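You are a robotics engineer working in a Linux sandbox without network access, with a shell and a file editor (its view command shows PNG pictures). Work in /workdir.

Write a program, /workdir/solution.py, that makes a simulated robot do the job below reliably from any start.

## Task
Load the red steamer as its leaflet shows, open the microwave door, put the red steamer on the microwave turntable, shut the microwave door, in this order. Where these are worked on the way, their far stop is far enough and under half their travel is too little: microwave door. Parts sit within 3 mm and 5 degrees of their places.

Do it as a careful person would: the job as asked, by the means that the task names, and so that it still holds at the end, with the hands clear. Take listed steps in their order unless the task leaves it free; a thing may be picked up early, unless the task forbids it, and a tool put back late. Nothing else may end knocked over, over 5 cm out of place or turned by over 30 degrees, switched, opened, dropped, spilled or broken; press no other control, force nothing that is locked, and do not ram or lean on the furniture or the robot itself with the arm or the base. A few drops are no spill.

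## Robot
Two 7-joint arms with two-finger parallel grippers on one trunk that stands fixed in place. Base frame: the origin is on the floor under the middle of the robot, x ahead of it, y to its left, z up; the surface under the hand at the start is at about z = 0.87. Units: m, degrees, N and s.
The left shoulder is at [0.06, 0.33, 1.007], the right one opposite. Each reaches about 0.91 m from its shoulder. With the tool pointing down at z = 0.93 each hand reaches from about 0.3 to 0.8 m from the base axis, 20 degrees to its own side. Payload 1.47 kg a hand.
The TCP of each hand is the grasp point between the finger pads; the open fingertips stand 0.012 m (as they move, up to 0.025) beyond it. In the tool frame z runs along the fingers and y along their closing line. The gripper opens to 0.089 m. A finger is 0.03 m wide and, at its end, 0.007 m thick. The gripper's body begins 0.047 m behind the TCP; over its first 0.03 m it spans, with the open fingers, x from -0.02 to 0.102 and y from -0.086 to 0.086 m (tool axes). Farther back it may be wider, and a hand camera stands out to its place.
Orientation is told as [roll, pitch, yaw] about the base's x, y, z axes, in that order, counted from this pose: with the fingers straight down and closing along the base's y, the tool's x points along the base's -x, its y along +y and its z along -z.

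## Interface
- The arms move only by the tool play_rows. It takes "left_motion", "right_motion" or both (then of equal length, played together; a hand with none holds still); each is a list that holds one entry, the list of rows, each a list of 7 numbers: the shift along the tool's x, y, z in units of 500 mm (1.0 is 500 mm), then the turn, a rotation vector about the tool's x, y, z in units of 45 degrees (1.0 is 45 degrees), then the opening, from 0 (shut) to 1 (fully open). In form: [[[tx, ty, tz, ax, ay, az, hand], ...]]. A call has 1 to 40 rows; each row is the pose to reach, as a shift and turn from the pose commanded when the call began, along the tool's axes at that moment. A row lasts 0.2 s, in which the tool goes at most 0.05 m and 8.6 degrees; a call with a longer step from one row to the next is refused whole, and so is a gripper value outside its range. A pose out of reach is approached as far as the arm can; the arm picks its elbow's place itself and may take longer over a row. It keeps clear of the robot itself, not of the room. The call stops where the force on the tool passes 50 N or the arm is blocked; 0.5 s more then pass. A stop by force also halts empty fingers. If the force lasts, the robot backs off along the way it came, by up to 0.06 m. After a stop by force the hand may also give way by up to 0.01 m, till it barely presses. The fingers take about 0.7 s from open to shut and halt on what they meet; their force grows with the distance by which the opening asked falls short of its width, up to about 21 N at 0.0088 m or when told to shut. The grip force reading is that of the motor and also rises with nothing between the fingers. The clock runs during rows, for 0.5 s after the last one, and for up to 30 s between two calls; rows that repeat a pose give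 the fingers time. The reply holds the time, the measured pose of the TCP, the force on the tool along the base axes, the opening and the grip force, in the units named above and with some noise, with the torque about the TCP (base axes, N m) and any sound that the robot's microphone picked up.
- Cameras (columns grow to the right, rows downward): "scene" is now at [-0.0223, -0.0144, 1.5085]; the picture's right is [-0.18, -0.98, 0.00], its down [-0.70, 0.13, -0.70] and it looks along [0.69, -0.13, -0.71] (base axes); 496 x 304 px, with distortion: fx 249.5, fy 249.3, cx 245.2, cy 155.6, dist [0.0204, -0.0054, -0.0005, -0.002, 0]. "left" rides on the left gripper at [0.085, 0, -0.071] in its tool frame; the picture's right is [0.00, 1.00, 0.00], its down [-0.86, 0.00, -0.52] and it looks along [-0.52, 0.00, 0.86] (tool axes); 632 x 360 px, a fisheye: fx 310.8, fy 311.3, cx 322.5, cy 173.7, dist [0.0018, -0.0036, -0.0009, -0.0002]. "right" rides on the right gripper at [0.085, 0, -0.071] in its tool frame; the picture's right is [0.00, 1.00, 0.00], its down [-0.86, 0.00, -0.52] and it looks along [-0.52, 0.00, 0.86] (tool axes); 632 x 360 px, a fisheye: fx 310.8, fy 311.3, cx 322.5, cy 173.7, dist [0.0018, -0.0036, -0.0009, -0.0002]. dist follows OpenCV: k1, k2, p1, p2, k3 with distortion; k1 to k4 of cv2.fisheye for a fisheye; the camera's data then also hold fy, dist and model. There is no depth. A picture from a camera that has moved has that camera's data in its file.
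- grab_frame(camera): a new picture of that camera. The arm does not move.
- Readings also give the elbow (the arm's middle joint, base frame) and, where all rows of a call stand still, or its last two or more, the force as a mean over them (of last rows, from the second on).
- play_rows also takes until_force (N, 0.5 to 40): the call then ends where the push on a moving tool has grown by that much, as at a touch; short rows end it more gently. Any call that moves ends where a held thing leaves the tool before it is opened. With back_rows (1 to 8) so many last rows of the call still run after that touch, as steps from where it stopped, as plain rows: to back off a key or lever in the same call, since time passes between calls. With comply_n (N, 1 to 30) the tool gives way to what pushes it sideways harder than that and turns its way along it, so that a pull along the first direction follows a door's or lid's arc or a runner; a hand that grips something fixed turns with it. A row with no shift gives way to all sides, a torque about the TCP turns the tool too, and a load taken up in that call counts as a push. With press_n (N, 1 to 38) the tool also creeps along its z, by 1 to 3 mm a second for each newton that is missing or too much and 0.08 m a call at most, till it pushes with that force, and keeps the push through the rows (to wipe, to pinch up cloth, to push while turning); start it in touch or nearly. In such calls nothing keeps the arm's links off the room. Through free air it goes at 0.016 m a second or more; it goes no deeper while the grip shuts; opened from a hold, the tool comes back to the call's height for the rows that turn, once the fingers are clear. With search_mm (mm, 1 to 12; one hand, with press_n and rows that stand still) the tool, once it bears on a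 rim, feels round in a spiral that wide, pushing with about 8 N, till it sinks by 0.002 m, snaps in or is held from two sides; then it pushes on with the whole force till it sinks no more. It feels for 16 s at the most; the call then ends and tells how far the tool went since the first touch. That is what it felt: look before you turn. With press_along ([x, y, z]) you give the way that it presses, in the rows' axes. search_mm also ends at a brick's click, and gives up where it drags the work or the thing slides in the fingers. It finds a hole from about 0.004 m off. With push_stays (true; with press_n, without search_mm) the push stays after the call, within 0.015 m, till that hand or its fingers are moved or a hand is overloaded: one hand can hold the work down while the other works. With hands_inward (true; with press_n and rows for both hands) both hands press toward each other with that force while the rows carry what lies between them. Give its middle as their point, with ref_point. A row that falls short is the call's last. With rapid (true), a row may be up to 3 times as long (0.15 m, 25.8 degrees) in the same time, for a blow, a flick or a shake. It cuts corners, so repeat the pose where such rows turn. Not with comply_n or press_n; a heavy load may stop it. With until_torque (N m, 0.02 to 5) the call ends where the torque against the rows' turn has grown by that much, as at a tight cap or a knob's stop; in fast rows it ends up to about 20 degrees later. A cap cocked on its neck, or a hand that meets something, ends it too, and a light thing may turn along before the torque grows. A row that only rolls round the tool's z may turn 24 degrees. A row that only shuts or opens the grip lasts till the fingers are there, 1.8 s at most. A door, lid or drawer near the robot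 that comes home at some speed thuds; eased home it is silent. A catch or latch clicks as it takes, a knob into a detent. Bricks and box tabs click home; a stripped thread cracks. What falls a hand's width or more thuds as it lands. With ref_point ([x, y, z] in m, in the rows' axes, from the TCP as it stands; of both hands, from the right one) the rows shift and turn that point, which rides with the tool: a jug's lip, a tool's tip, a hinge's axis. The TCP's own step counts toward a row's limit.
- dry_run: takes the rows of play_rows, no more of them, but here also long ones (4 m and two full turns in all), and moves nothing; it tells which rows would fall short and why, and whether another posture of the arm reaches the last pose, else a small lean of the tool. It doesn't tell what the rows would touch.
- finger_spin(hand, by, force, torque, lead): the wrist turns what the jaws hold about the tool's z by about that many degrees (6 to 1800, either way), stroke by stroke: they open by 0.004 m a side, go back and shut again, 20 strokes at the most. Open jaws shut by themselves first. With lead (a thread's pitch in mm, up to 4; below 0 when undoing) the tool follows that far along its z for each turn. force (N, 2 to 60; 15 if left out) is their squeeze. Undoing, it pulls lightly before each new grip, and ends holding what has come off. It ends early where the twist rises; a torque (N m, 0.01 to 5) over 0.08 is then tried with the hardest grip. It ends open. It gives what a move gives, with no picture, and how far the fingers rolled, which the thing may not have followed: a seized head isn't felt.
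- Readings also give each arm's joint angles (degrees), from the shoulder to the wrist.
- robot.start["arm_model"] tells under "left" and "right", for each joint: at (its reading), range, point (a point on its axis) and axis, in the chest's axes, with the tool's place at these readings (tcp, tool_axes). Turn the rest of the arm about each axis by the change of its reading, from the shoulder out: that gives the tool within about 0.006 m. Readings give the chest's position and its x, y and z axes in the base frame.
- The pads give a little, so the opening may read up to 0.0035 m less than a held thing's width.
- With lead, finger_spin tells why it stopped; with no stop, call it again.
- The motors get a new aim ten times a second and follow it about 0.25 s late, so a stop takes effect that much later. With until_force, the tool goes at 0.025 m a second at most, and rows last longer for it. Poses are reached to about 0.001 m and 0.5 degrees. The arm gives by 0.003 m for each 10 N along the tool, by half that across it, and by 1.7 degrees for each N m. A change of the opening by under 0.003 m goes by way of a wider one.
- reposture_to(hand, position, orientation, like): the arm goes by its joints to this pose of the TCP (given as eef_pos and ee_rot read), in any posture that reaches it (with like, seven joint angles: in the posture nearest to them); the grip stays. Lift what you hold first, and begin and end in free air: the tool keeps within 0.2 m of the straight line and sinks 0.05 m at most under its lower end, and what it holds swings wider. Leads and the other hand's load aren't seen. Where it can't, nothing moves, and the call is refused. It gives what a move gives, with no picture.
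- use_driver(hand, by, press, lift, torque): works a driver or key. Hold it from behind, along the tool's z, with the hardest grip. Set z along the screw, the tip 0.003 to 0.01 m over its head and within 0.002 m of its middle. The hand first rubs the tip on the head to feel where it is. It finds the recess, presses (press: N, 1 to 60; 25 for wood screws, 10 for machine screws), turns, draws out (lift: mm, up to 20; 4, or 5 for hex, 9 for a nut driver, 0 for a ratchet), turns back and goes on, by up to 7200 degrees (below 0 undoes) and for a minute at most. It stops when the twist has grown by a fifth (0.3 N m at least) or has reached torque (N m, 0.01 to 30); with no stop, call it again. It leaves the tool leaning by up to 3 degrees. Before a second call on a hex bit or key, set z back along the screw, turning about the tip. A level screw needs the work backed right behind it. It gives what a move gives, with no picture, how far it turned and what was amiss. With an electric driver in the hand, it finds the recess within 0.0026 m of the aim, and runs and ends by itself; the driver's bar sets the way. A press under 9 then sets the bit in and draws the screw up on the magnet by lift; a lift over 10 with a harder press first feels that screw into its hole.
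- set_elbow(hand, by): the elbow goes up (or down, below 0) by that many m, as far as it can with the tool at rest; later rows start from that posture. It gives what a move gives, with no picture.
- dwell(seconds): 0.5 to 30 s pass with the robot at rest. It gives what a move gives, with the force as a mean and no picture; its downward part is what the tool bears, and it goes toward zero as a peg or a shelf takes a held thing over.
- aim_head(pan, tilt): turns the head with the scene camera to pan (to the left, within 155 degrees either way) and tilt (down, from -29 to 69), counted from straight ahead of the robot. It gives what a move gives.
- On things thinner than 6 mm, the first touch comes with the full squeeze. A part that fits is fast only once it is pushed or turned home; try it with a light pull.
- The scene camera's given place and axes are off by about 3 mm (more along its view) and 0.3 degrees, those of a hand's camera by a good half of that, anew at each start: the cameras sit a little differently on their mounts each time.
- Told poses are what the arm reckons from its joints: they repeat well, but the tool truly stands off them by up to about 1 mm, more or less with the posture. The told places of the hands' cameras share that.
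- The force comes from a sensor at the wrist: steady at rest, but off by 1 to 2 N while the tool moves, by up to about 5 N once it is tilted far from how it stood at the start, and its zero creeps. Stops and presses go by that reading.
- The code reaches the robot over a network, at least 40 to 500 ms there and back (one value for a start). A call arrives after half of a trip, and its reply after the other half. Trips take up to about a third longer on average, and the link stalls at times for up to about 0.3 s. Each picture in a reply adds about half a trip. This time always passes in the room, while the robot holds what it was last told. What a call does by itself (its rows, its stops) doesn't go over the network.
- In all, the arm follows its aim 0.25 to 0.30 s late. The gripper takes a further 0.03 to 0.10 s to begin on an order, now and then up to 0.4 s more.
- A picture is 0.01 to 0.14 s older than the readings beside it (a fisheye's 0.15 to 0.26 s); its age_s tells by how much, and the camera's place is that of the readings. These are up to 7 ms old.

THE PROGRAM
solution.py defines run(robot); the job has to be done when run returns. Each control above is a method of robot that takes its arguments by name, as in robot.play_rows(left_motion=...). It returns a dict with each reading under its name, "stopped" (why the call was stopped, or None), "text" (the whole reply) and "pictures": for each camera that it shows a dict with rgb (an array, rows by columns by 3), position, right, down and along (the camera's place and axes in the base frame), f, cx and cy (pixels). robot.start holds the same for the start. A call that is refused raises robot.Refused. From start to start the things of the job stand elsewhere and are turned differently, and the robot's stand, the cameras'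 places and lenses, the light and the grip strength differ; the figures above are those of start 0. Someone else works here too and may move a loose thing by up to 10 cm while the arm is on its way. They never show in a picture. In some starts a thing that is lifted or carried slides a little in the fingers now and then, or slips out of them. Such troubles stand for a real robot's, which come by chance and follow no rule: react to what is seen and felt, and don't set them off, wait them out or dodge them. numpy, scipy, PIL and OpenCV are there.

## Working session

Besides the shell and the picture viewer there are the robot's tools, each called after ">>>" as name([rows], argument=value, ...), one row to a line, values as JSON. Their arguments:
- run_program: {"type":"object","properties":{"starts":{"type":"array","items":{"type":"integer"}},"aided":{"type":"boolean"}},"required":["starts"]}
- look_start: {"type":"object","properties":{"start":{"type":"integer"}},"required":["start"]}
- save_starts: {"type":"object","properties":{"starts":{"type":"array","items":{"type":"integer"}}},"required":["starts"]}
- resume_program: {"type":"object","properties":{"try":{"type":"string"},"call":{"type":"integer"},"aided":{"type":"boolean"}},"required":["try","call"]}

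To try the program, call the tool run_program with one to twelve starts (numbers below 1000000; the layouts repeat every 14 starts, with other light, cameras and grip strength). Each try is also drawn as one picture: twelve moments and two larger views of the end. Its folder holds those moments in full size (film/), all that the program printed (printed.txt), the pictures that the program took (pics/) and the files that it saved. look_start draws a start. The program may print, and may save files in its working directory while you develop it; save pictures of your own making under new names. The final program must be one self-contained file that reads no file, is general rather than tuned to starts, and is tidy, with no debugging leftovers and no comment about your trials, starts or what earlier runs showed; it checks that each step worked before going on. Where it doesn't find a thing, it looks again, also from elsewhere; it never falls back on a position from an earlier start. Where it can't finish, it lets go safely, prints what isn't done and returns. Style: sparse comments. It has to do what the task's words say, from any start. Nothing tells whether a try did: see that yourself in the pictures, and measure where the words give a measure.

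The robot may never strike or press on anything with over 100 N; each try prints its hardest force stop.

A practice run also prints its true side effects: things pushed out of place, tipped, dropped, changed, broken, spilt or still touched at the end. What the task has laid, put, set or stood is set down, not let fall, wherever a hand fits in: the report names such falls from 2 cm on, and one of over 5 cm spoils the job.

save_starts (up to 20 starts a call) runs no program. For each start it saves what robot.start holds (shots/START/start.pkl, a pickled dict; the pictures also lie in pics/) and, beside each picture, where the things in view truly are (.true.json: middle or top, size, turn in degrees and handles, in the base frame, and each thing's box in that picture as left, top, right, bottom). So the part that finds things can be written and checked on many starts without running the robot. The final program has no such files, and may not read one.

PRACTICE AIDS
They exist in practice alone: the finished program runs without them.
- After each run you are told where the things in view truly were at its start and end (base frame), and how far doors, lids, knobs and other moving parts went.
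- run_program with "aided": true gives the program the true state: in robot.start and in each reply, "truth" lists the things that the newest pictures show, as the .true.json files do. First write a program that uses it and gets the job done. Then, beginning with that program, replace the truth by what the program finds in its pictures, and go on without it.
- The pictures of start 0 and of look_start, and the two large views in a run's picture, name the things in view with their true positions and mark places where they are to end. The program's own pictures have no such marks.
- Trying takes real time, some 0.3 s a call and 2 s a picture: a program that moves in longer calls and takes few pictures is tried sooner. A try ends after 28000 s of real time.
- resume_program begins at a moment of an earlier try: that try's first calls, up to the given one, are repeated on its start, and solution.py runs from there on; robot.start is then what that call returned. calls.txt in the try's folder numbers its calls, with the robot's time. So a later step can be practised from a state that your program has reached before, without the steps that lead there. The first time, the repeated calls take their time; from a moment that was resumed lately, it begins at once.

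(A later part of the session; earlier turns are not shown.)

```bash
cd /workdir; mkdir -p dev/v; cat > dev/mont.py <<'E'
import pickle,cv2,numpy as np,sys
def row(s):
    d=pickle.load(open(f'shots/{s}/start.pkl','rb'))['pictures']
    a=cv2.resize(d['scene']['rgb'],(587,360))
    r=np.hstack([a,d['left']['rgb'][::-1,::-1],d['right']['rgb'][::-1,::-1]]).copy()
    cv2.putText(r,str(s),(5,25),0,1,(0,255,0),2)
    return r
for i,g in enumerate([[0,1,2,3],[4,5,6,7],[8,9,10],[11,12,13]]):
    cv2.imwrite(f'dev/v/m{i}.png',np.vstack([row(s) for s in g])[...,::-1])
E
python3 dev/mont.py
cat > dev/tr.py <<'E'
import json,pickle,glob
for s in range(14):
    d=pickle.load(open(f'shots/{s}/start.pkl','rb'))
    print('==',s,d['left_eef_pos'],d['right_eef_pos'],d['chest position'],d['head pan, tilt'])
    seen=set()
    L=[]
    for f in glob.glob(f'shots/{s}/pics/*.true.json'):
        for t in json.load(open(f))['things']:
            t.pop('box',None)
            k=json.dumps(t)
            if k in seen: continue
            seen.add(k); L.append(t)
    for t in sorted(L,key=lambda t:t['name']):
        print('  ',' '.join(str(v) for k,v in t.items() if k not in('tilt','moves')))
E
python3 dev/tr.py
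```

```text
== 0 [0.3196, -0.0178, 1.1915] [0.3438, -0.3705, 1.2207] [0.0, 0.0002, 1.0071] [-10.3, 45.4]
   corn piece [0.527, -0.173, 0.886] [0.041, 0.041, 0.032] 15.0 [0.87, 0.902]
   corn piece [0.74, -0.422, 0.886] [0.041, 0.041, 0.032] 59.0 [0.87, 0.902]
   corn piece [0.615, -0.356, 0.89] [0.041, 0.041, 0.032] -90.0 [0.874, 0.906]
   corn piece [0.593, -0.422, 0.89] [0.041, 0.041, 0.032] 123.0 [0.874, 0.906]
   dumpling [0.623, -0.231, 0.889] [0.036, 0.036, 0.03] 147.0 [0.874, 0.904]
   dumpling [0.514, -0.25, 0.889] [0.036, 0.036, 0.03] -25.0 [0.874, 0.904]
   dumpling [0.555, -0.356, 0.889] [0.036, 0.036, 0.03] -90.0 [0.874, 0.904]
   dumpling [0.527, -0.414, 0.889] [0.036, 0.036, 0.03] -109.0 [0.874, 0.904]
   green steamer basket [0.296, -0.562, 0.899] [0.14, 0.14, 0.05] -87.0 [0.874, 0.924]
   microwave door [0.638, 0.154, 1.039] [[0.619, -0.021, 1.034]] [0.0, 0.0, -1.0] [0.634, 0.351, 1.04] 0.0 [0.0, 100.0]
   microwave turntable [0.792, 0.157, 0.948] [0.2, 0.2] -90.0
   power level key [0.615, -0.08, 1.096] [[0.614, -0.08, 1.096]] [1.0, -0.01, 0.0] -0.0 [0.0, 0.001]
   red steamer [0.321, -0.358, 0.885] [0.14, 0.184, 0.03] 101.0 [0.87, 0.9] [[0.392, -0.344, 0.887]]
   red steamer lid [0.314, -0.902, 0.888] [0.14, 0.14, 0.028] -87.0 [0.874, 0.902]
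   white steamer basket [0.313, -0.725, 0.899] [0.14, 0.14, 0.05] -180.0 [0.874, 0.924]
   white vent plug [0.501, -0.311, 0.887] [0.026, 0.026, 0.026] 140.0 [0.874, 0.9]
== 1 [0.3187, 0.0351, 1.1439] [0.3369, -0.3172, 1.1981] [0.0, 0.0001, 1.0068] [-8.1, 44.6]
   corn piece [0.489, -0.245, 0.89] [0.041, 0.041, 0.032] 23.0 [0.874, 0.906]
   corn piece [0.625, -0.258, 0.89] [0.041, 0.041, 0.032] -32.0 [0.874, 0.906]
   corn piece [0.624, -0.381, 0.89] [0.041, 0.041, 0.032] -40.0 [0.874, 0.906]
   corn piece [0.668, -0.476, 0.886] [0.041, 0.041, 0.032] -90.0 [0.87, 0.902]
   dumpling [0.555, -0.234, 0.889] [0.036, 0.036, 0.03] -90.0 [0.874, 0.904]
   dumpling [0.555, -0.295, 0.889] [0.036, 0.036, 0.03] -90.0 [0.874, 0.904]
   dumpling [0.734, -0.308, 0.885] [0.036, 0.036, 0.03] -170.0 [0.87, 0.9]
   dumpling [0.555, -0.417, 0.889] [0.036, 0.036, 0.03] -90.0 [0.874, 0.904]
   green steamer basket [0.347, -0.526, 0.899] [0.14, 0.14, 0.05] -92.0 [0.874, 0.924]
   microwave door [0.638, 0.154, 1.039] [[0.619, -0.021, 1.034]] [0.0, 0.0, -1.0] [0.634, 0.351, 1.04] 0.0 [0.0, 100.0]
   one key [0.615, -0.066, 1.076] [[0.614, -0.066, 1.076]] [1.0, -0.01, 0.0] -0.0 [0.0, 0.001]
   power level key [0.615, -0.08, 1.096] [[0.614, -0.08, 1.096]] [1.0, -0.01, 0.0] -0.0 [0.0, 0.001]
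   red steamer [0.343, -0.339, 0.885] [0.14, 0.184, 0.03] -88.0 [0.87, 0.9] [[0.271, -0.342, 0.887]]
   red steamer lid [0.337, -0.866, 0.888] [0.14, 0.14, 0.028] -92.0 [0.874, 0.902]
   white steamer basket [0.342, -0.696, 0.899] [0.14, 0.14, 0.05] -92.0 [0.874, 0.924]
   white vent plug [0.485, -0.314, 0.887] [0.026, 0.026, 0.026] 17.0 [0.874, 0.9]
== 2 [0.3195, 0.0216, 1.143] [0.2874, -0.2655, 1.1974] [-0.0, -0.0, 1.0071] [-9.1, 44.3]
   corn piece [0.737, -0.47, 0.886] [0.041, 0.041, 0.032] -96.0 [0.87, 0.902]
   corn piece [0.748, -0.238, 0.886] [0.041, 0.041, 0.032] -134.0 [0.87, 0.902]
   corn piece [0.615, -0.356, 0.89] [0.041, 0.041, 0.032] -90.0 [0.874, 0.906]
   corn piece [0.615, -0.417, 0.89] [0.041, 0.041, 0.032] -90.0 [0.874, 0.906]
   dumpling [0.527, -0.239, 0.889] [0.036, 0.036, 0.03] 55.0 [0.874, 0.904]
   dumpling [0.739, -0.321, 0.885] [0.036, 0.036, 0.03] -131.0 [0.87, 0.9]
   dumpling [0.555, -0.356, 0.889] [0.036, 0.036, 0.03] -90.0 [0.874, 0.904]
   dumpling [0.555, -0.417, 0.889] [0.036, 0.036, 0.03] -90.0 [0.874, 0.904]
   green steamer basket [0.368, -0.577, 0.899] [0.14, 0.14, 0.05] 89.0 [0.874, 0.924]
   microwave door [0.638, 0.154, 1.039] [[0.619, -0.021, 1.034]] [0.0, 0.0, -1.0] [0.634, 0.351, 1.04] 0.0 [0.0, 100.0]
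   microwave turntable [0.792, 0.157, 0.948] [0.2, 0.2] -90.0
   one key [0.615, -0.066, 1.076] [[0.614, -0.066, 1.076]] [1.0, -0.01, 0.0] -0.0 [0.0, 0.001]
   red steamer [0.347, -0.366, 0.885] [0.14, 0.184, 0.03] -93.0 [0.87, 0.9] [[0.275, -0.362, 0.887]]
   red steamer lid [0.345, -0.901, 0.888] [0.14, 0.14, 0.028] -91.0 [0.874, 0.902]
   white steamer basket [0.347, -0.731, 0.899] [0.14, 0.14, 0.05] -91.0 [0.874, 0.924]
   white vent plug [0.489, -0.177, 0.883] [0.026, 0.026, 0.026] 132.0 [0.87, 0.896]
== 3 [0.3792, 0.0975, 1.2122] [0.354, -0.1672, 1.2065] [-0.0, -0.0003, 1.007] [-7.0, 47.2]
   corn piece [0.611, -0.126, 0.89] [0.041, 0.041, 0.032] -94.0 [0.874, 0.906]
   corn piece [0.607, -0.187, 0.89] [0.041, 0.041, 0.032] -94.0 [0.874, 0.906]
   corn piece [0.543, -0.209, 0.89] [0.041, 0.041, 0.032] -110.0 [0.874, 0.906]
   corn piece [0.702, -0.366, 0.886] [0.041, 0.041, 0.032] -165.0 [0.87, 0.902]
   dumpling [0.551, -0.122, 0.889] [0.036, 0.036, 0.03] -94.0 [0.874, 0.904]
   dumpling [0.726, -0.266, 0.885] [0.036, 0.036, 0.03] -170.0 [0.87, 0.9]
   dumpling [0.701, -0.167, 0.885] [0.036, 0.036, 0.03] 106.0 [0.87, 0.9]
   dumpling [0.601, -0.297, 0.889] [0.036, 0.036, 0.03] -41.0 [0.874, 0.904]
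   green steamer basket [0.314, -0.483, 0.899] [0.14, 0.14, 0.05] -90.0 [0.874, 0.924]
   microwave door [0.638, 0.254, 1.039] [[0.619, 0.079, 1.034]] [0.0, 0.0, -1.0] [0.634, 0.451, 1.04] 0.0 [0.0, 100.0]
   microwave turntable [0.792, 0.257, 0.948] [0.2, 0.2] -90.0
   power level key [0.615, 0.02, 1.096] [[0.614, 0.02, 1.096]] [1.0, -0.01, 0.0] -0.0 [0.0, 0.001]
   red steamer [0.298, -0.242, 0.885] [0.14, 0.184, 0.03] -90.0 [0.87, 0.9] [[0.226, -0.242, 0.887]]
   red steamer lid [0.316, -0.823, 0.888] [0.14, 0.14, 0.028] -90.0 [0.874, 0.902]
   white steamer basket [0.315, -0.653, 0.899] [0.14, 0.14, 0.05] -90.0 [0.874, 0.924]
   white vent plug [0.476, -0.112, 0.887] [0.026, 0.026, 0.026] 168.0 [0.874, 0.9]
== 4 [0.32, 0.0087, 1.201] [0.2813, -0.2718, 1.2488] [0.0002, 0.0001, 1.007] [-9.8, 45.9]
   corn piece [0.724, -0.371, 0.886] [0.041, 0.041, 0.032] -103.0 [0.87, 0.902]
   corn piece [0.613, -0.294, 0.89] [0.041, 0.041, 0.032] -90.0 [0.874, 0.906]
   corn piece [0.738, -0.226, 0.886] [0.041, 0.041, 0.032] 54.0 [0.87, 0.902]
   corn piece [0.493, -0.43, 0.89] [0.041, 0.041, 0.032] 78.0 [0.874, 0.906]
   dumpling [0.553, -0.233, 0.889] [0.036, 0.036, 0.03] -90.0 [0.874, 0.904]
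   dumpling [0.553, -0.294, 0.889] [0.036, 0.036, 0.03] -90.0 [0.874, 0.904]
   dumpling [0.737, -0.459, 0.885] [0.036, 0.036, 0.03] 115.0 [0.87, 0.9]
   dumpling [0.553, -0.416, 0.889] [0.036, 0.036, 0.03] -90.0 [0.874, 0.904]
   green steamer basket [0.299, -0.535, 0.899] [0.14, 0.14, 0.05] -89.0 [0.874, 0.924]
   microwave door [0.638, 0.154, 1.039] [[0.619, -0.021, 1.034]] [0.0, 0.0, -1.0] [0.634, 0.351, 1.04] 0.0 [0.0, 100.0]
   one key [0.615, -0.066, 1.076] [[0.614, -0.066, 1.076]] [1.0, -0.01, 0.0] -0.0 [0.0, 0.001]
   power level key [0.615, -0.08, 1.096] [[0.614, -0.08, 1.096]] [1.0, -0.01, 0.0] -0.0 [0.0, 0.001]
   red steamer [0.297, -0.345, 0.885] [0.14, 0.184, 0.03] -88.0 [0.87, 0.9] [[0.225, -0.348, 0.887]]
   red steamer lid [0.304, -0.875, 0.888] [0.14, 0.14, 0.028] -89.0 [0.874, 0.902]
   white steamer basket [0.302, -0.705, 0.899] [0.14, 0.14, 0.05] -89.0 [0.874, 0.924]
   white vent plug [0.536, -0.341, 0.887] [0.026, 0.026, 0.026] -90.0 [0.874, 0.9]
== 5 [0.379, 0.0996, 1.1818] [0.3475, -0.1796, 1.1789] [0.0, 0.0001, 1.0072] [-7.0, 45.7]
   corn piece [0.487, -0.293, 0.89] [0.041, 0.041, 0.032] 25.0 [0.874, 0.906]
   corn piece [0.635, -0.141, 0.89] [0.041, 0.041, 0.032] 150.0 [0.874, 0.906]
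   corn piece [0.753, -0.215, 0.886] [0.041, 0.041, 0.032] -157.0 [0.87, 0.902]
   corn piece [0.634, -0.321, 0.89] [0.041, 0.041, 0.032] 17.0 [0.874, 0.906]
   dumpling [0.555, -0.134, 0.889] [0.036, 0.036, 0.03] -90.0 [0.874, 0.904]
   dumpling [0.555, -0.195, 0.889] [0.036, 0.036, 0.03] -90.0 [0.874, 0.904]
   dumpling [0.623, -0.228, 0.889] [0.036, 0.036, 0.03] 165.0 [0.874, 0.904]
   dumpling [0.737, -0.301, 0.885] [0.036, 0.036, 0.03] 14.0 [0.87, 0.9]
   green steamer basket [0.304, -0.481, 0.899] [0.14, 0.14, 0.05] -91.0 [0.874, 0.924]
   microwave door [0.638, 0.254, 1.039] [[0.619, 0.079, 1.034]] [0.0, 0.0, -1.0] [0.634, 0.451, 1.04] 0.0 [0.0, 100.0]
   one key [0.615, 0.034, 1.076] [[0.614, 0.034, 1.076]] [1.0, -0.01, 0.0] -0.0 [0.0, 0.001]
   power level key [0.615, 0.02, 1.096] [[0.614, 0.02, 1.096]] [1.0, -0.01, 0.0] -0.0 [0.0, 0.001]
   red steamer [0.327, -0.304, 0.885] [0.14, 0.184, 0.03] -93.0 [0.87, 0.9] [[0.255, -0.3, 0.887]]
   red steamer lid [0.298, -0.821, 0.888] [0.14, 0.14, 0.028] -91.0 [0.874, 0.902]
   white steamer basket [0.301, -0.651, 0.899] [0.14, 0.14, 0.05] -91.0 [0.874, 0.924]
   white vent plug [0.474, -0.193, 0.887] [0.026, 0.026, 0.026] 27.0 [0.874, 0.9]
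== 6 [0.3783, 0.1012, 1.215] [0.341, -0.1917, 1.2428] [-0.0, -0.0001, 1.0071] [-6.4, 46.5]
   corn piece [0.493, -0.123, 0.89] [0.041, 0.041, 0.032] 126.0 [0.874, 0.906]
   corn piece [0.743, -0.26, 0.886] [0.041, 0.041, 0.032] 169.0 [0.87, 0.902]
   corn piece [0.495, -0.322, 0.89] [0.041, 0.041, 0.032] 12.0 [0.874, 0.906]
   corn piece [0.615, -0.317, 0.89] [0.041, 0.041, 0.032] -90.0 [0.874, 0.906]
   dumpling [0.555, -0.133, 0.889] [0.036, 0.036, 0.03] -90.0 [0.874, 0.904]
   dumpling [0.705, -0.187, 0.885] [0.036, 0.036, 0.03] -10.0 [0.87, 0.9]
   dumpling [0.575, -0.222, 0.889] [0.036, 0.036, 0.03] 18.0 [0.874, 0.904]
   dumpling [0.555, -0.316, 0.889] [0.036, 0.036, 0.03] -90.0 [0.874, 0.904]
   green steamer basket [0.303, -0.44, 0.899] [0.14, 0.14, 0.05] -86.0 [0.874, 0.924]
   microwave door [0.638, 0.254, 1.039] [[0.619, 0.079, 1.034]] [0.0, 0.0, -1.0] [0.634, 0.451, 1.04] 0.0 [0.0, 100.0]
   microwave turntable [0.792, 0.257, 0.948] [0.2, 0.2] -90.0
   power level key [0.615, 0.02, 1.096] [[0.614, 0.02, 1.096]] [1.0, -0.01, 0.0] -0.0 [0.0, 0.001]
   red steamer [0.321, -0.249, 0.885] [0.14, 0.184, 0.03] -91.0 [0.87, 0.9] [[0.249, -0.248, 0.887]]
   red steamer lid [0.323, -0.78, 0.888] [0.14, 0.14, 0.028] -86.0 [0.874, 0.902]
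   white steamer basket [0.299, -0.598, 0.899] [0.14, 0.14, 0.05] 93.0 [0.874, 0.924]
   white vent plug [0.63, -0.142, 0.887] [0.026, 0.026, 0.026] -48.0 [0.874, 0.9]
== 7 [0.3093, 0.0836, 1.2396] [0.3573, -0.1606, 1.2117] [-0.0, 0.0001, 1.0071] [-2.9, 44.8]
   corn piece [0.732, -0.201, 0.886] [0.041, 0.041, 0.032] 77.0 [0.87, 0.902]
   corn piece [0.681, -0.125, 0.89] [0.041, 0.041, 0.032] -165.0 [0.874, 0.906]
   corn piece [0.792, -0.087, 0.886] [0.041, 0.041, 0.032] -46.0 [0.87, 0.902]
   corn piece [0.742, -0.329, 0.886] [0.041, 0.041, 0.032] -175.0 [0.87, 0.902]
   dumpling [0.56, -0.103, 0.889] [0.036, 0.036, 0.03] 66.0 [0.874, 0.904]
   dumpling [0.751, -0.269, 0.885] [0.036, 0.036, 0.03] 106.0 [0.87, 0.9]
   dumpling [0.571, -0.192, 0.889] [0.036, 0.036, 0.03] 50.0 [0.874, 0.904]
   dumpling [0.605, -0.266, 0.889] [0.036, 0.036, 0.03] -90.0 [0.874, 0.904]
   green steamer basket [0.363, -0.424, 0.899] [0.14, 0.14, 0.05] -89.0 [0.874, 0.924]
   microwave door [0.688, 0.304, 1.039] [[0.669, 0.129, 1.034]] [0.0, 0.0, -1.0] [0.684, 0.501, 1.04] 0.0 [0.0, 100.0]
   microwave turntable [0.842, 0.307, 0.948] [0.2, 0.2] -90.0
   red steamer [0.355, -0.241, 0.885] [0.14, 0.184, 0.03] -91.0 [0.87, 0.9] [[0.283, -0.24, 0.887]]
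   red steamer lid [0.371, -0.764, 0.888] [0.14, 0.14, 0.028] -89.0 [0.874, 0.902]
   reheat key [0.664, 0.033, 1.094] [[0.663, 0.033, 1.094]] [1.0, -0.01, 0.0] -0.0 [0.0, 0.001]
   white steamer basket [0.367, -0.594, 0.899] [0.14, 0.14, 0.05] -89.0 [0.874, 0.924]
   white vent plug [0.5, -0.266, 0.883] [0.026, 0.026, 0.026] 63.0 [0.87, 0.896]
== 8 [0.3123, 0.0707, 1.2354] [0.3491, -0.1778, 1.268] [-0.0001, 0.0001, 1.007] [-7.1, 45.9]
   corn piece [0.492, -0.289, 0.89] [0.041, 0.041, 0.032] 131.0 [0.874, 0.906]
   corn piece [0.73, -0.106, 0.886] [0.041, 0.041, 0.032] 37.0 [0.87, 0.902]
   corn piece [0.636, -0.323, 0.89] [0.041, 0.041, 0.032] -150.0 [0.874, 0.906]
   corn piece [0.75, -0.309, 0.886] [0.041, 0.041, 0.032] 67.0 [0.87, 0.902]
   dumpling [0.555, -0.133, 0.889] [0.036, 0.036, 0.03] -90.0 [0.874, 0.904]
   dumpling [0.555, -0.194, 0.889] [0.036, 0.036, 0.03] -90.0 [0.874, 0.904]
   dumpling [0.718, -0.188, 0.885] [0.036, 0.036, 0.03] -55.0 [0.87, 0.9]
   dumpling [0.555, -0.316, 0.889] [0.036, 0.036, 0.03] -90.0 [0.874, 0.904]
   green steamer basket [0.292, -0.451, 0.899] [0.14, 0.14, 0.05] -89.0 [0.874, 0.924]
   microwave door [0.638, 0.254, 1.039] [[0.619, 0.079, 1.034]] [0.0, 0.0, -1.0] [0.634, 0.451, 1.04] 0.0 [0.0, 100.0]
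   one key [0.615, 0.034, 1.076] [[0.614, 0.034, 1.076]] [1.0, -0.01, 0.0] -0.0 [0.0, 0.001]
   power level key [0.615, 0.02, 1.096] [[0.614, 0.02, 1.096]] [1.0, -0.01, 0.0] -0.0 [0.0, 0.001]
   red steamer [0.334, -0.265, 0.885] [0.14, 0.184, 0.03] -87.0 [0.87, 0.9] [[0.262, -0.27, 0.887]]
   red steamer lid [0.298, -0.791, 0.888] [0.14, 0.14, 0.028] -89.0 [0.874, 0.902]
   white steamer basket [0.295, -0.621, 0.899] [0.14, 0.14, 0.05] -89.0 [0.874, 0.924]
   white vent plug [0.515, -0.083, 0.883] [0.026, 0.026, 0.026] -113.0 [0.87, 0.896]
== 9 [0.3172, -0.0437, 1.1438] [0.4124, -0.5219, 1.1804] [-0.0, -0.0001, 1.0068] [-19.4, 46.4]
   corn piece [0.717, -0.414, 0.886] [0.041, 0.041, 0.032] 164.0 [0.87, 0.902]
   corn piece [0.615, -0.447, 0.89] [0.041, 0.041, 0.032] 141.0 [0.874, 0.906]
   corn piece [0.745, -0.545, 0.886] [0.041, 0.041, 0.032] 56.0 [0.87, 0.902]
   corn piece [0.615, -0.517, 0.89] [0.041, 0.041, 0.032] -90.0 [0.874, 0.906]
   dumpling [0.751, -0.318, 0.885] [0.036, 0.036, 0.03] 41.0 [0.87, 0.9]
   dumpling [0.555, -0.394, 0.889] [0.036, 0.036, 0.03] -90.0 [0.874, 0.904]
   dumpling [0.555, -0.455, 0.889] [0.036, 0.036, 0.03] -90.0 [0.874, 0.904]
   dumpling [0.555, -0.516, 0.889] [0.036, 0.036, 0.03] -90.0 [0.874, 0.904]
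   green steamer basket [0.319, -0.698, 0.899] [0.14, 0.14, 0.05] -90.0 [0.874, 0.924]
   microwave door [0.638, 0.054, 1.039] [[0.619, -0.121, 1.034]] [0.0, 0.0, -1.0] [0.634, 0.251, 1.04] 0.0 [0.0, 100.0]
   mug [0.53, -0.64, 0.917] [0.116, 0.078, 0.095] -125.0 [0.87, 0.965] [[0.499, -0.684, 0.925]]
   one key [0.615, -0.166, 1.076] [[0.614, -0.166, 1.076]] [1.0, -0.01, 0.0] -0.0 [0.0, 0.001]
   red steamer [0.343, -0.473, 0.885] [0.14, 0.184, 0.03] -93.0 [0.87, 0.9] [[0.271, -0.469, 0.887]]
   red steamer lid [0.316, -1.038, 0.888] [0.14, 0.14, 0.028] -90.0 [0.874, 0.902]
   white steamer basket [0.317, -0.868, 0.899] [0.14, 0.14, 0.05] -90.0 [0.874, 0.924]
   white vent plug [0.546, -0.332, 0.887] [0.026, 0.026, 0.026] -169.0 [0.874, 0.9]
== 10 [0.3791, 0.0996, 1.1688] [0.3045, -0.2462, 1.2521] [0.0002, 0.0001, 1.0069] [-4.0, 44.2]
   corn piece [0.559, -0.124, 0.886] [0.041, 0.041, 0.032] 126.0 [0.87, 0.902]
   corn piece [0.767, -0.254, 0.886] [0.041, 0.041, 0.032] -126.0 [0.87, 0.902]
   corn piece [0.544, -0.368, 0.89] [0.041, 0.041, 0.032] 156.0 [0.874, 0.906]
   corn piece [0.665, -0.367, 0.89] [0.041, 0.041, 0.032] -90.0 [0.874, 0.906]
   dumpling [0.605, -0.184, 0.889] [0.036, 0.036, 0.03] -90.0 [0.874, 0.904]
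   dumpling [0.605, -0.245, 0.889] [0.036, 0.036, 0.03] -90.0 [0.874, 0.904]
   dumpling [0.605, -0.306, 0.889] [0.036, 0.036, 0.03] -90.0 [0.874, 0.904]
   dumpling [0.605, -0.367, 0.889] [0.036, 0.036, 0.03] -90.0 [0.874, 0.904]
   green steamer basket [0.391, -0.502, 0.899] [0.14, 0.14, 0.05] -92.0 [0.874, 0.924]
   microwave door [0.688, 0.204, 1.039] [[0.669, 0.029, 1.034]] [0.0, 0.0, -1.0] [0.684, 0.401, 1.04] 0.0 [0.0, 100.0]
   one key [0.665, -0.016, 1.076] [[0.664, -0.016, 1.076]] [1.0, -0.01, 0.0] -0.0 [0.0, 0.001]
   power level key [0.665, -0.03, 1.096] [[0.664, -0.03, 1.096]] [1.0, -0.01, 0.0] -0.0 [0.0, 0.001]
   red steamer [0.355, -0.295, 0.885] [0.14, 0.184, 0.03] -3.0 [0.87, 0.9] [[0.352, -0.367, 0.887]]
   red steamer lid [0.381, -0.842, 0.888] [0.14, 0.14, 0.028] -92.0 [0.874, 0.902]
   white steamer basket [0.386, -0.672, 0.899] [0.14, 0.14, 0.05] -92.0 [0.874, 0.924]
   white vent plug [0.535, -0.206, 0.887] [0.026, 0.026, 0.026] -29.0 [0.874, 0.9]
== 11 [0.3916, -0.0112, 1.1443] [0.3754, -0.444, 1.1908] [-0.0001, -0.0, 1.0071] [-10.0, 45.3]
   corn piece [0.569, -0.172, 0.886] [0.041, 0.041, 0.032] 159.0 [0.87, 0.902]
   corn piece [0.631, -0.22, 0.89] [0.041, 0.041, 0.032] 6.0 [0.874, 0.906]
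   corn piece [0.756, -0.309, 0.886] [0.041, 0.041, 0.032] -92.0 [0.87, 0.902]
   corn piece [0.615, -0.417, 0.89] [0.041, 0.041, 0.032] -90.0 [0.874, 0.906]
   dumpling [0.505, -0.257, 0.889] [0.036, 0.036, 0.03] 162.0 [0.874, 0.904]
   dumpling [0.613, -0.306, 0.889] [0.036, 0.036, 0.03] -119.0 [0.874, 0.904]
   dumpling [0.513, -0.36, 0.889] [0.036, 0.036, 0.03] -30.0 [0.874, 0.904]
   dumpling [0.555, -0.416, 0.889] [0.036, 0.036, 0.03] -90.0 [0.874, 0.904]
   green steamer basket [0.311, -0.569, 0.899] [0.14, 0.14, 0.05] -86.0 [0.874, 0.924]
   microwave door [0.638, 0.154, 1.039] [[0.619, -0.021, 1.034]] [0.0, 0.0, -1.0] [0.634, 0.351, 1.04] 0.0 [0.0, 100.0]
   microwave turntable [0.792, 0.157, 0.948] [0.2, 0.2] -90.0
   power level key [0.615, -0.08, 1.096] [[0.614, -0.08, 1.096]] [1.0, -0.01, 0.0] -0.0 [0.0, 0.001]
   red steamer [0.328, -0.375, 0.885] [0.14, 0.184, 0.03] -101.0 [0.87, 0.9] [[0.257, -0.361, 0.887]]
   red steamer lid [0.335, -0.908, 0.888] [0.14, 0.14, 0.028] -86.0 [0.874, 0.902]
   white steamer basket [0.323, -0.738, 0.899] [0.14, 0.14, 0.05] -86.0 [0.874, 0.924]
   white vent plug [0.723, -0.453, 0.883] [0.026, 0.026, 0.026] 70.0 [0.87, 0.896]
== 12 [0.3916, -0.0023, 1.1436] [0.2845, -0.2687, 1.2204] [0.0001, 0.0001, 1.0071] [-9.7, 45.8]
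   corn piece [0.707, -0.322, 0.886] [0.041, 0.041, 0.032] -38.0 [0.87, 0.902]
   corn piece [0.615, -0.295, 0.89] [0.041, 0.041, 0.032] -90.0 [0.874, 0.906]
   corn piece [0.615, -0.356, 0.89] [0.041, 0.041, 0.032] -90.0 [0.874, 0.906]
   corn piece [0.615, -0.417, 0.89] [0.041, 0.041, 0.032] -90.0 [0.874, 0.906]
   dumpling [0.555, -0.234, 0.889] [0.036, 0.036, 0.03] -90.0 [0.874, 0.904]
   dumpling [0.722, -0.428, 0.885] [0.036, 0.036, 0.03] 91.0 [0.87, 0.9]
   dumpling [0.555, -0.356, 0.889] [0.036, 0.036, 0.03] -90.0 [0.874, 0.904]
   dumpling [0.555, -0.417, 0.889] [0.036, 0.036, 0.03] -90.0 [0.874, 0.904]
   green steamer basket [0.302, -0.559, 0.899] [0.14, 0.14, 0.05] -88.0 [0.874, 0.924]
   microwave door [0.638, 0.154, 1.039] [[0.619, -0.021, 1.034]] [0.0, 0.0, -1.0] [0.634, 0.351, 1.04] 0.0 [0.0, 100.0]
   one key [0.615, -0.066, 1.076] [[0.614, -0.066, 1.076]] [1.0, -0.01, 0.0] -0.0 [0.0, 0.001]
   power level key [0.615, -0.08, 1.096] [[0.614, -0.08, 1.096]] [1.0, -0.01, 0.0] -0.0 [0.0, 0.001]
   red steamer [0.314, -0.352, 0.885] [0.14, 0.184, 0.03] -99.0 [0.87, 0.9] [[0.243, -0.341, 0.887]]
   red steamer lid [0.315, -0.899, 0.888] [0.14, 0.14, 0.028] -88.0 [0.874, 0.902]
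   white steamer basket [0.308, -0.729, 0.899] [0.14, 0.14, 0.05] -88.0 [0.874, 0.924]
   white vent plug [0.43, -0.336, 0.883] [0.026, 0.026, 0.026] 72.0 [0.867, 0.898]
== 13 [0.3139, 0.0664, 1.2327] [0.3277, -0.2149, 1.2234] [-0.0, -0.0001, 1.0069] [-8.2, 47.3]
   corn piece [0.714, -0.168, 0.886] [0.041, 0.041, 0.032] -38.0 [0.87, 0.902]
   corn piece [0.595, -0.183, 0.89] [0.041, 0.041, 0.032] -39.0 [0.874, 0.906]
   corn piece [0.615, -0.256, 0.89] [0.041, 0.041, 0.032] -90.0 [0.874, 0.906]
   corn piece [0.615, -0.317, 0.89] [0.041, 0.041, 0.032] -90.0 [0.874, 0.906]
   dumpling [0.509, -0.186, 0.889] [0.036, 0.036, 0.03] 114.0 [0.874, 0.904]
   dumpling [0.738, -0.369, 0.885] [0.036, 0.036, 0.03] 132.0 [0.87, 0.9]
   dumpling [0.765, -0.241, 0.885] [0.036, 0.036, 0.03] 123.0 [0.87, 0.9]
   dumpling [0.555, -0.317, 0.889] [0.036, 0.036, 0.03] -90.0 [0.874, 0.904]
   green steamer basket [0.323, -0.488, 0.899] [0.14, 0.14, 0.05] -93.0 [0.874, 0.924]
   microwave door [0.638, 0.254, 1.039] [[0.619, 0.079, 1.034]] [0.0, 0.0, -1.0] [0.634, 0.451, 1.04] 0.0 [0.0, 100.0]
   one key [0.615, 0.034, 1.076] [[0.614, 0.034, 1.076]] [1.0, -0.01, 0.0] -0.0 [0.0, 0.001]
   power level key [0.615, 0.02, 1.096] [[0.614, 0.02, 1.096]] [1.0, -0.01, 0.0] -0.0 [0.0, 0.001]
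   red steamer [0.315, -0.273, 0.885] [0.14, 0.184, 0.03] -75.0 [0.87, 0.9] [[0.245, -0.292, 0.887]]
   red steamer lid [0.302, -0.828, 0.888] [0.14, 0.14, 0.028] -93.0 [0.874, 0.902]
   white steamer basket [0.313, -0.658, 0.899] [0.14, 0.14, 0.05] -93.0 [0.874, 0.924]
   white vent plug [0.527, -0.256, 0.887] [0.026, 0.026, 0.026] -101.0 [0.874, 0.9]
```

View /workdir/dev/v/m0.png

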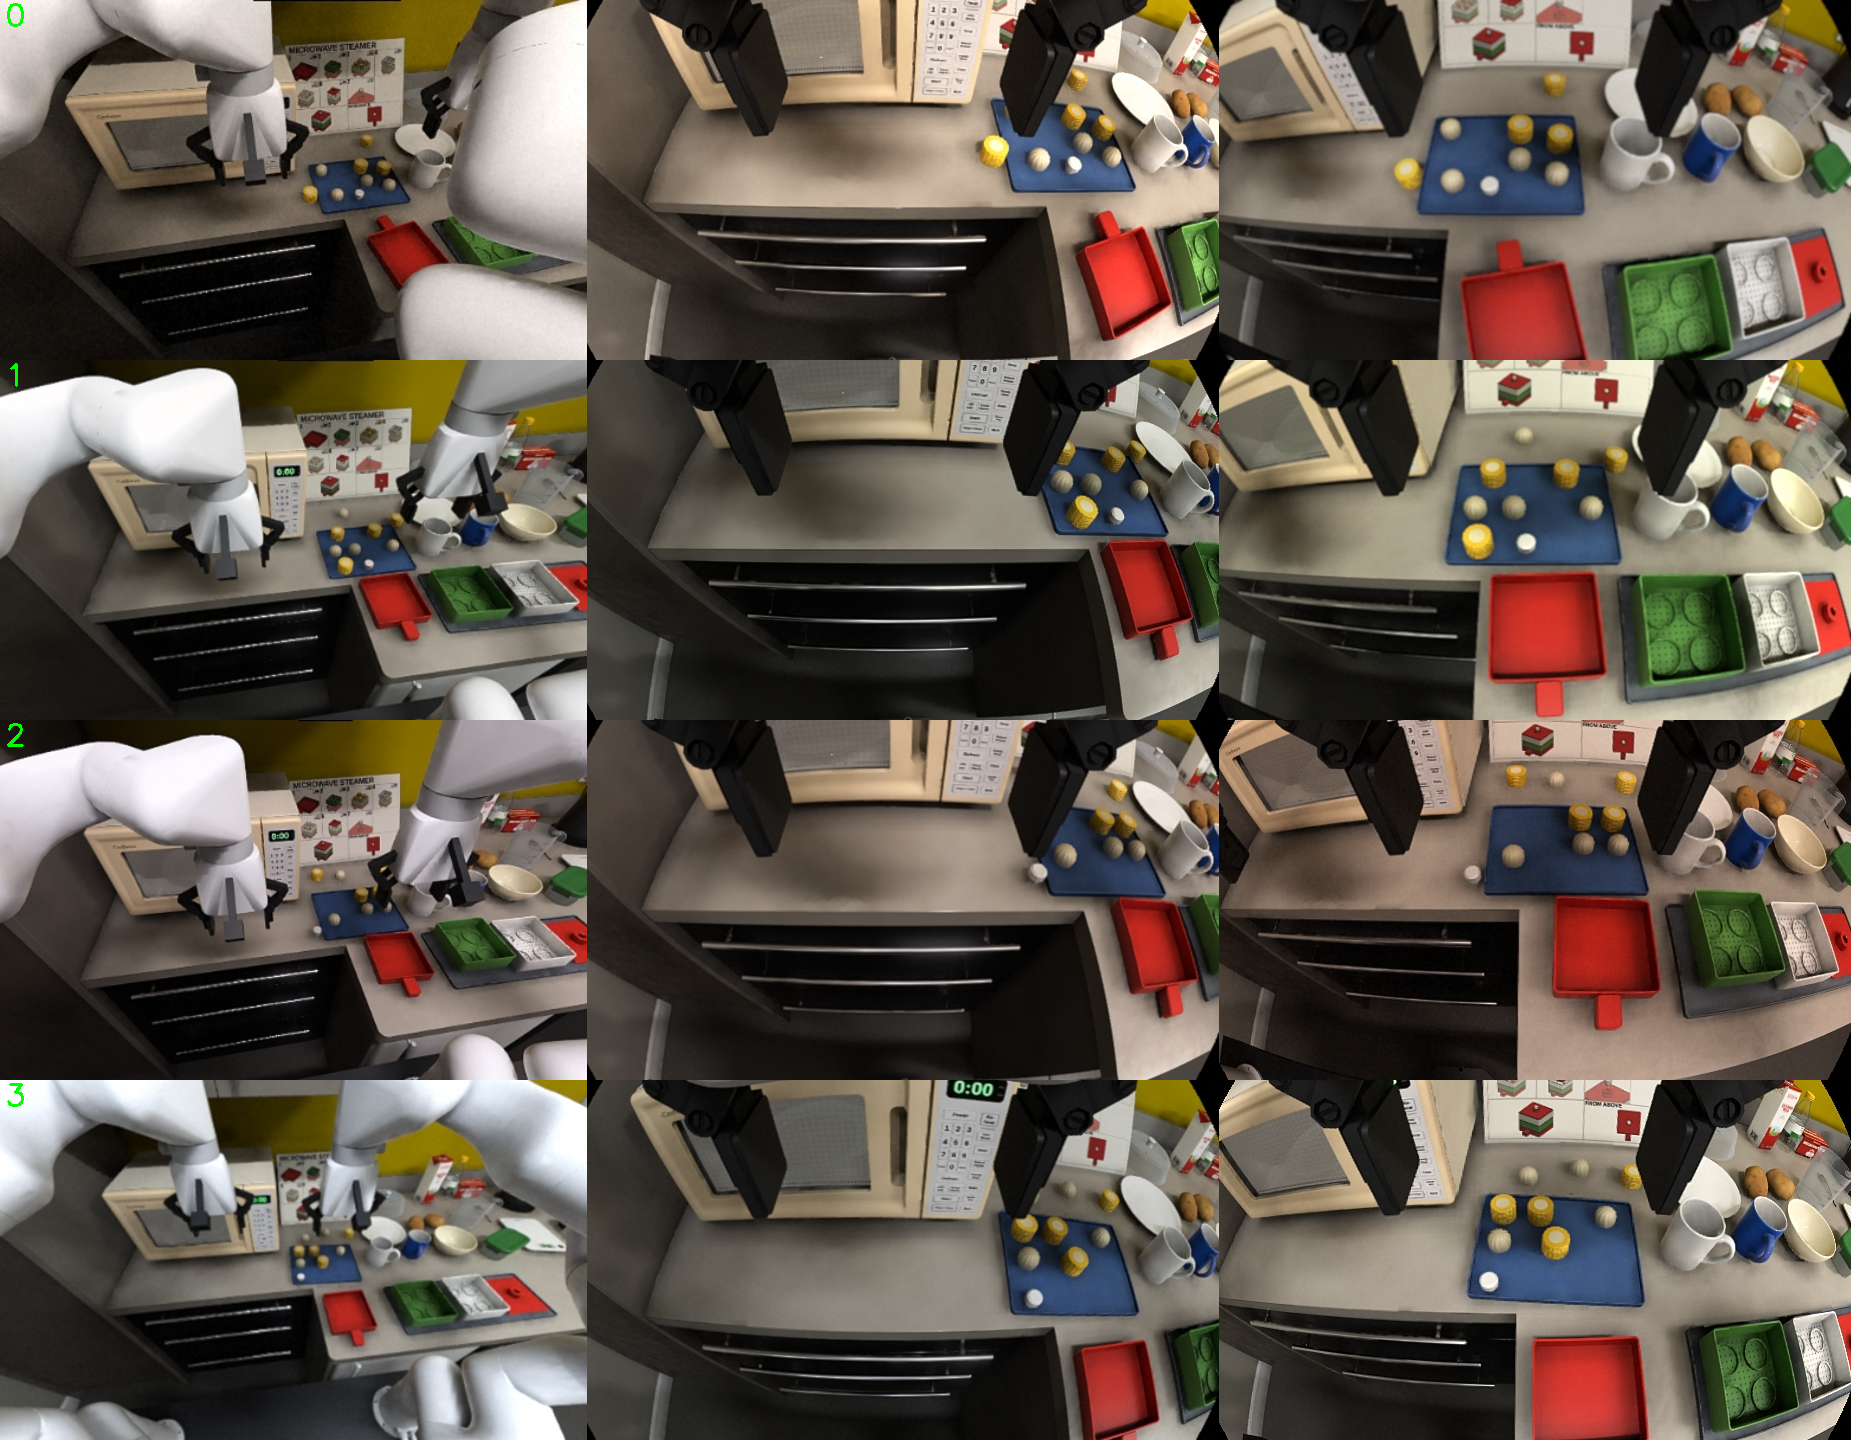

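```bash
cd /workdir; cat > dev/base.py <<'E'
import numpy as np
import cv2
from scipy.spatial.transform import Rotation as Rot

DOWN = np.diag([-1.0, 1.0, -1.0])


def rpy(roll=0.0, pitch=0.0, yaw=0.0):
    return Rot.from_euler("xyz", [roll, pitch, yaw], degrees=True).as_matrix() @ DOWN


def to_rpy(R):
    return Rot.from_matrix(R @ DOWN).as_euler("xyz", degrees=True)


class Arm:
    def __init__(self, robot, side):
        self.robot, self.side = robot, side
        self.last = robot.start
        self.p = np.array(self.last[side + "_eef_pos"], float)
        self.R = rpy(*self.last[side + "_ee_rot"])
        self.grip = 1.0

    def rows(self, p, R, grip, step=0.045, turn=8.0):
        d = self.R.T @ (np.asarray(p) - self.p)
        w = Rot.from_matrix(self.R.T @ R).as_rotvec(degrees=True)
        n = int(max(1, np.ceil(np.linalg.norm(d) / step), np.ceil(np.linalg.norm(w) / turn)))
        return [[*(d * k / n / 0.5), *(w * k / n / 45), grip] for k in range(1, n + 1)]

    def go(self, p=None, R=None, grip=None, step=0.045, hold=0, **kw):
        p = self.p if p is None else np.asarray(p, float)
        R = self.R if R is None else R
        grip = self.grip if grip is None else grip
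        rows = self.rows(p, R, grip, step)
        rows += [rows[-1]] * hold
        rows = [[float(v) for v in r] for r in rows]
        self.last = self.robot.play_rows(**{self.side + "_motion": [rows]}, **kw)
        self.p, self.R, self.grip = p, R, grip
        return self.last
E
cat > dev/e1.py <<'E'

import pickle
def run(robot):
    R = Arm(robot, "right"); L = Arm(robot, "left")
    r = L.go([0.35, 0.2, 1.2]); print(r["text"]); print({k: type(v) for k, v in r.items()}, r["pictures"].keys())
    r = R.go([0.55, -0.35, 1.15], rpy(0, -30, 0)); print(r["text"])
    r = robot.grab_frame(camera="right"); print(r["text"]); print(r.keys())
    for p in ([0.72, -0.35, 1.10], [0.76, -0.30, 1.13],[0.76, -0.42, 1.13], [0.76, -0.42, 1.05], [0.76, -0.30, 1.05]):
        r = robot.dry_run(right_motion=[R.rows(p, rpy(0, -40, 0), 1.0)]); print(r)
        r = R.go(p, rpy(0, -40, 0)); print(r["text"])
        robot.grab_frame(camera="right")
    R.go([0.5, -0.35, 1.2], rpy(0, 0, 0))
    R.go([0.4, -0.7, 1.2], rpy(0, 0, 0))
    robot.aim_head(pan=-20, tilt=35)
    robot.grab_frame(camera="scene")
    robot.aim_head(pan=30, tilt=30)
    robot.aim_head(pan=80, tilt=30)
    robot.aim_head(pan=-70, tilt=35)
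    robot.aim_head(pan=0, tilt=0)
E
cat dev/base.py dev/e1.py > solution.py
```

```text
(no output)
```

>>> run_program(starts=[0], aided=true)

```text
start 0: the program ran to its end; ended at 29 s after 26 calls; force stops 0; side effects: none; picture: runs/002_start0/film.png
truly, at the start (base frame, m): red steamer middle [0.321, -0.358, 0.885], turned 101.0 degrees; green steamer basket middle [0.296, -0.562, 0.899], turned -87.0 degrees; corn piece middle [0.527, -0.173, 0.886], turned 15.0 degrees; corn piece middle [0.74, -0.422, 0.886], turned 59.0 degrees; corn piece middle [0.615, -0.356, 0.89], turned -90.0 degrees; corn piece middle [0.593, -0.422, 0.89], turned 123.0 degrees; white steamer basket middle [0.313, -0.725, 0.899], turned -180.0 degrees; dumpling middle [0.623, -0.231, 0.889], turned 147.0 degrees; dumpling middle [0.514, -0.25, 0.889], turned -25.0 degrees; dumpling middle [0.555, -0.356, 0.889], turned -90.0 degrees; dumpling middle [0.527, -0.414, 0.889], turned -109.0 degrees; red steamer lid middle [0.314, -0.902, 0.888], turned -87.0 degrees; white vent plug middle [0.501, -0.311, 0.887], turned 140.0 degrees; microwave door middle [0.638, 0.154, 1.039], turned to 0.0 degrees (shut 0.0, open 100.0); microwave turntable top [0.792, 0.157, 0.948], turned -90.0 degrees; power level key middle [0.615, -0.08, 1.096], slid to -0.0 (shut 0.0, open 0.001)
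truly, at the end (base frame, m): red steamer middle [0.321, -0.358, 0.885], turned 101.0 degrees; green steamer basket middle [0.296, -0.562, 0.899], turned -87.0 degrees; corn piece middle [0.527, -0.173, 0.886], turned 15.0 degrees; corn piece middle [0.74, -0.422, 0.886], turned 59.0 degrees; corn piece middle [0.615, -0.356, 0.89], turned -90.0 degrees; corn piece middle [0.593, -0.422, 0.89], turned 123.0 degrees; white steamer basket middle [0.313, -0.725, 0.899], turned -180.0 degrees; dumpling middle [0.623, -0.231, 0.889], turned 147.0 degrees; dumpling middle [0.514, -0.25, 0.889], turned -25.0 degrees; dumpling middle [0.555, -0.356, 0.889], turned -90.0 degrees; dumpling middle [0.527, -0.414, 0.889], turned -109.0 degrees; red steamer lid middle [0.314, -0.902, 0.888], turned -87.0 degrees; white vent plug middle [0.501, -0.311, 0.887], turned 140.0 degrees; microwave door middle [0.638, 0.154, 1.039], turned to 0.0 degrees (shut 0.0, open 100.0); microwave turntable top [0.792, 0.157, 0.948], turned -90.0 degrees; mug middle [0.545, -0.68, 0.917], turned 160.0 degrees
truly, parts that move: microwave door turns from 0 (shut) to 100 (open) degrees: 0 at the start, 0 to 0 on the way, 0 at the end; power level key slides from 0 (shut) to 1 (open) mm: -0 at the start, -0 to -0 on the way, -0 at the end; reheat key slides from 0 (shut) to 1 (open) mm: -0 at the start, -0 to -0 on the way, -0 at the end; hot drink key slides from 0 (shut) to 1 (open) mm: -0 at the start, -0 to -0 on the way, -0 at the end; soup key slides from 0 (shut) to 1 (open) mm: -0 at the start, -0 to -0 on the way, -0 at the end
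.356, 0.89], 'size': [0.041, 0.041, 0.032], 'yaw': -90.0, 'tilt': 0, 'foot_top_z': [0.874, 0.906]}, {'name': 'corn piece', 'centre': [0.593, -0.422, 0.89], 'size': [0.041, 0.041, 0.032], 'yaw': 123.0, 'tilt': 0, 'foot_top_z': [0.874, 0.906]}, {'name': 'white steamer basket', 'centre': [0.313, -0.725, 0.899], 'size': [0.14, 0.14, 0.05], 'yaw': -180.0, 'tilt': 0, 'foot_top_z': [0.874, 0.924]}, {'name': 'dumpling', 'centre': [0.623, -0.231, 0.889], 'size': [0.036, 0.036, 0.03], 'yaw': 147.0, 'tilt': 0, 'foot_top_z': [0.874, 0.904]}, {'name': 'dumpling', 'centre': [0.514, -0.25, 0.889], 'size': [0.036, 0.036, 0.03], 'yaw': -25.0, 'tilt': 0, 'foot_top_z': [0.874, 0.904]}, {'name': 'dumpling', 'centre': [0.555, -0.356, 0.889], 'size': [0.036, 0.036, 0.03], 'yaw': -90.0, 'tilt': 0, 'foot_top_z': [0.874, 0.904]}, {'name': 'dumpling', 'centre': [0.527, -0.414, 0.889], 'size': [0.036, 0.036, 0.03], 'yaw': -109.0, 'tilt': 0, 'foot_top_z': [0.874, 0.904]}, {'name': 'white vent plug', 'centre': [0.501, -0.311, 0.887], 'size': [0.026, 0.026, 0.026], 'yaw': 140.0, 'tilt': 0, 'foot_top_z': [0.874, 0.9]}, {'name': 'microwave door', 'centre': [0.638, 0.154, 1.039], 'handles': [[0.619, -0.021, 1.034]], 'moves': 'turns', 'axis': [0.0, 0.0, -1.0], 'pivot': [0.634, 0.351, 1.04], 'now': 0.0, 'shut_open': [0.0, 100.0]}, {'name': 'microwave turntable', 'top': [0.792, 0.157, 0.948], 'size': [0.2, 0.2], 'yaw': -90.0}, {'name': 'steamer leaflet', 'centre': [0.915, -0.385, 1.003], 'size': [0.42, 0.193, 0.265], 'yaw': -90.0, 'tilt': 0, 'foot_top_z': [0.87, 1.135]}, {'name': 'side plate', 'centre': [0.705, -0.62, 0.88], 'size': [0.2, 0.197, 0.02], 'yaw': -90.0, 'tilt': 0, 'foot_top_z': [0.87, 0.89]}], 'pictures': {}}
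time_s: 13.6
left_eef_pos: [0.3504, 0.1991, 1.2002]
left_ee_rot: [0.0, 0.0, -0.1]
left_force: [0.1, -0.3, -0.2]
left_ft_torque: [0.05, 0.01, 0.0]
left_width: 0.0888
left_gripper_force: 0.1
left_joint angles: [40.8, -25.2, -10.9, 101.6, -4.7, 103.2, -150.2]
left_elbow: [0.007, 0.388, 1.294]
right_eef_pos: [0.76, -0.3002, 1.0504]
right_ee_rot: [-0.4, -40.0, 0.0]
right_force: [0.4, 0.4, 0.2]
right_ft_torque: [-0.01, 0.04, -0.08]
right_width: 0.0888
right_gripper_force: 0.0
right_joint angles: [-125.3, -34.6, 115.2, 93.9, 50.3, 35.1, 152.6]
right_elbow: [0.2061, -0.2073, 1.235]
right joints allow a turn about the tool's z of: [30.0, -360.0]
chest position: [0.0, 0.0001, 1.0071]
chest axes: [[1.0, 0.0, 0.0], [0.0, 1.0, 0.0001], [0.0, -0.0001, 1.0]]
head pan, tilt: [-10.3, 45.4]
```

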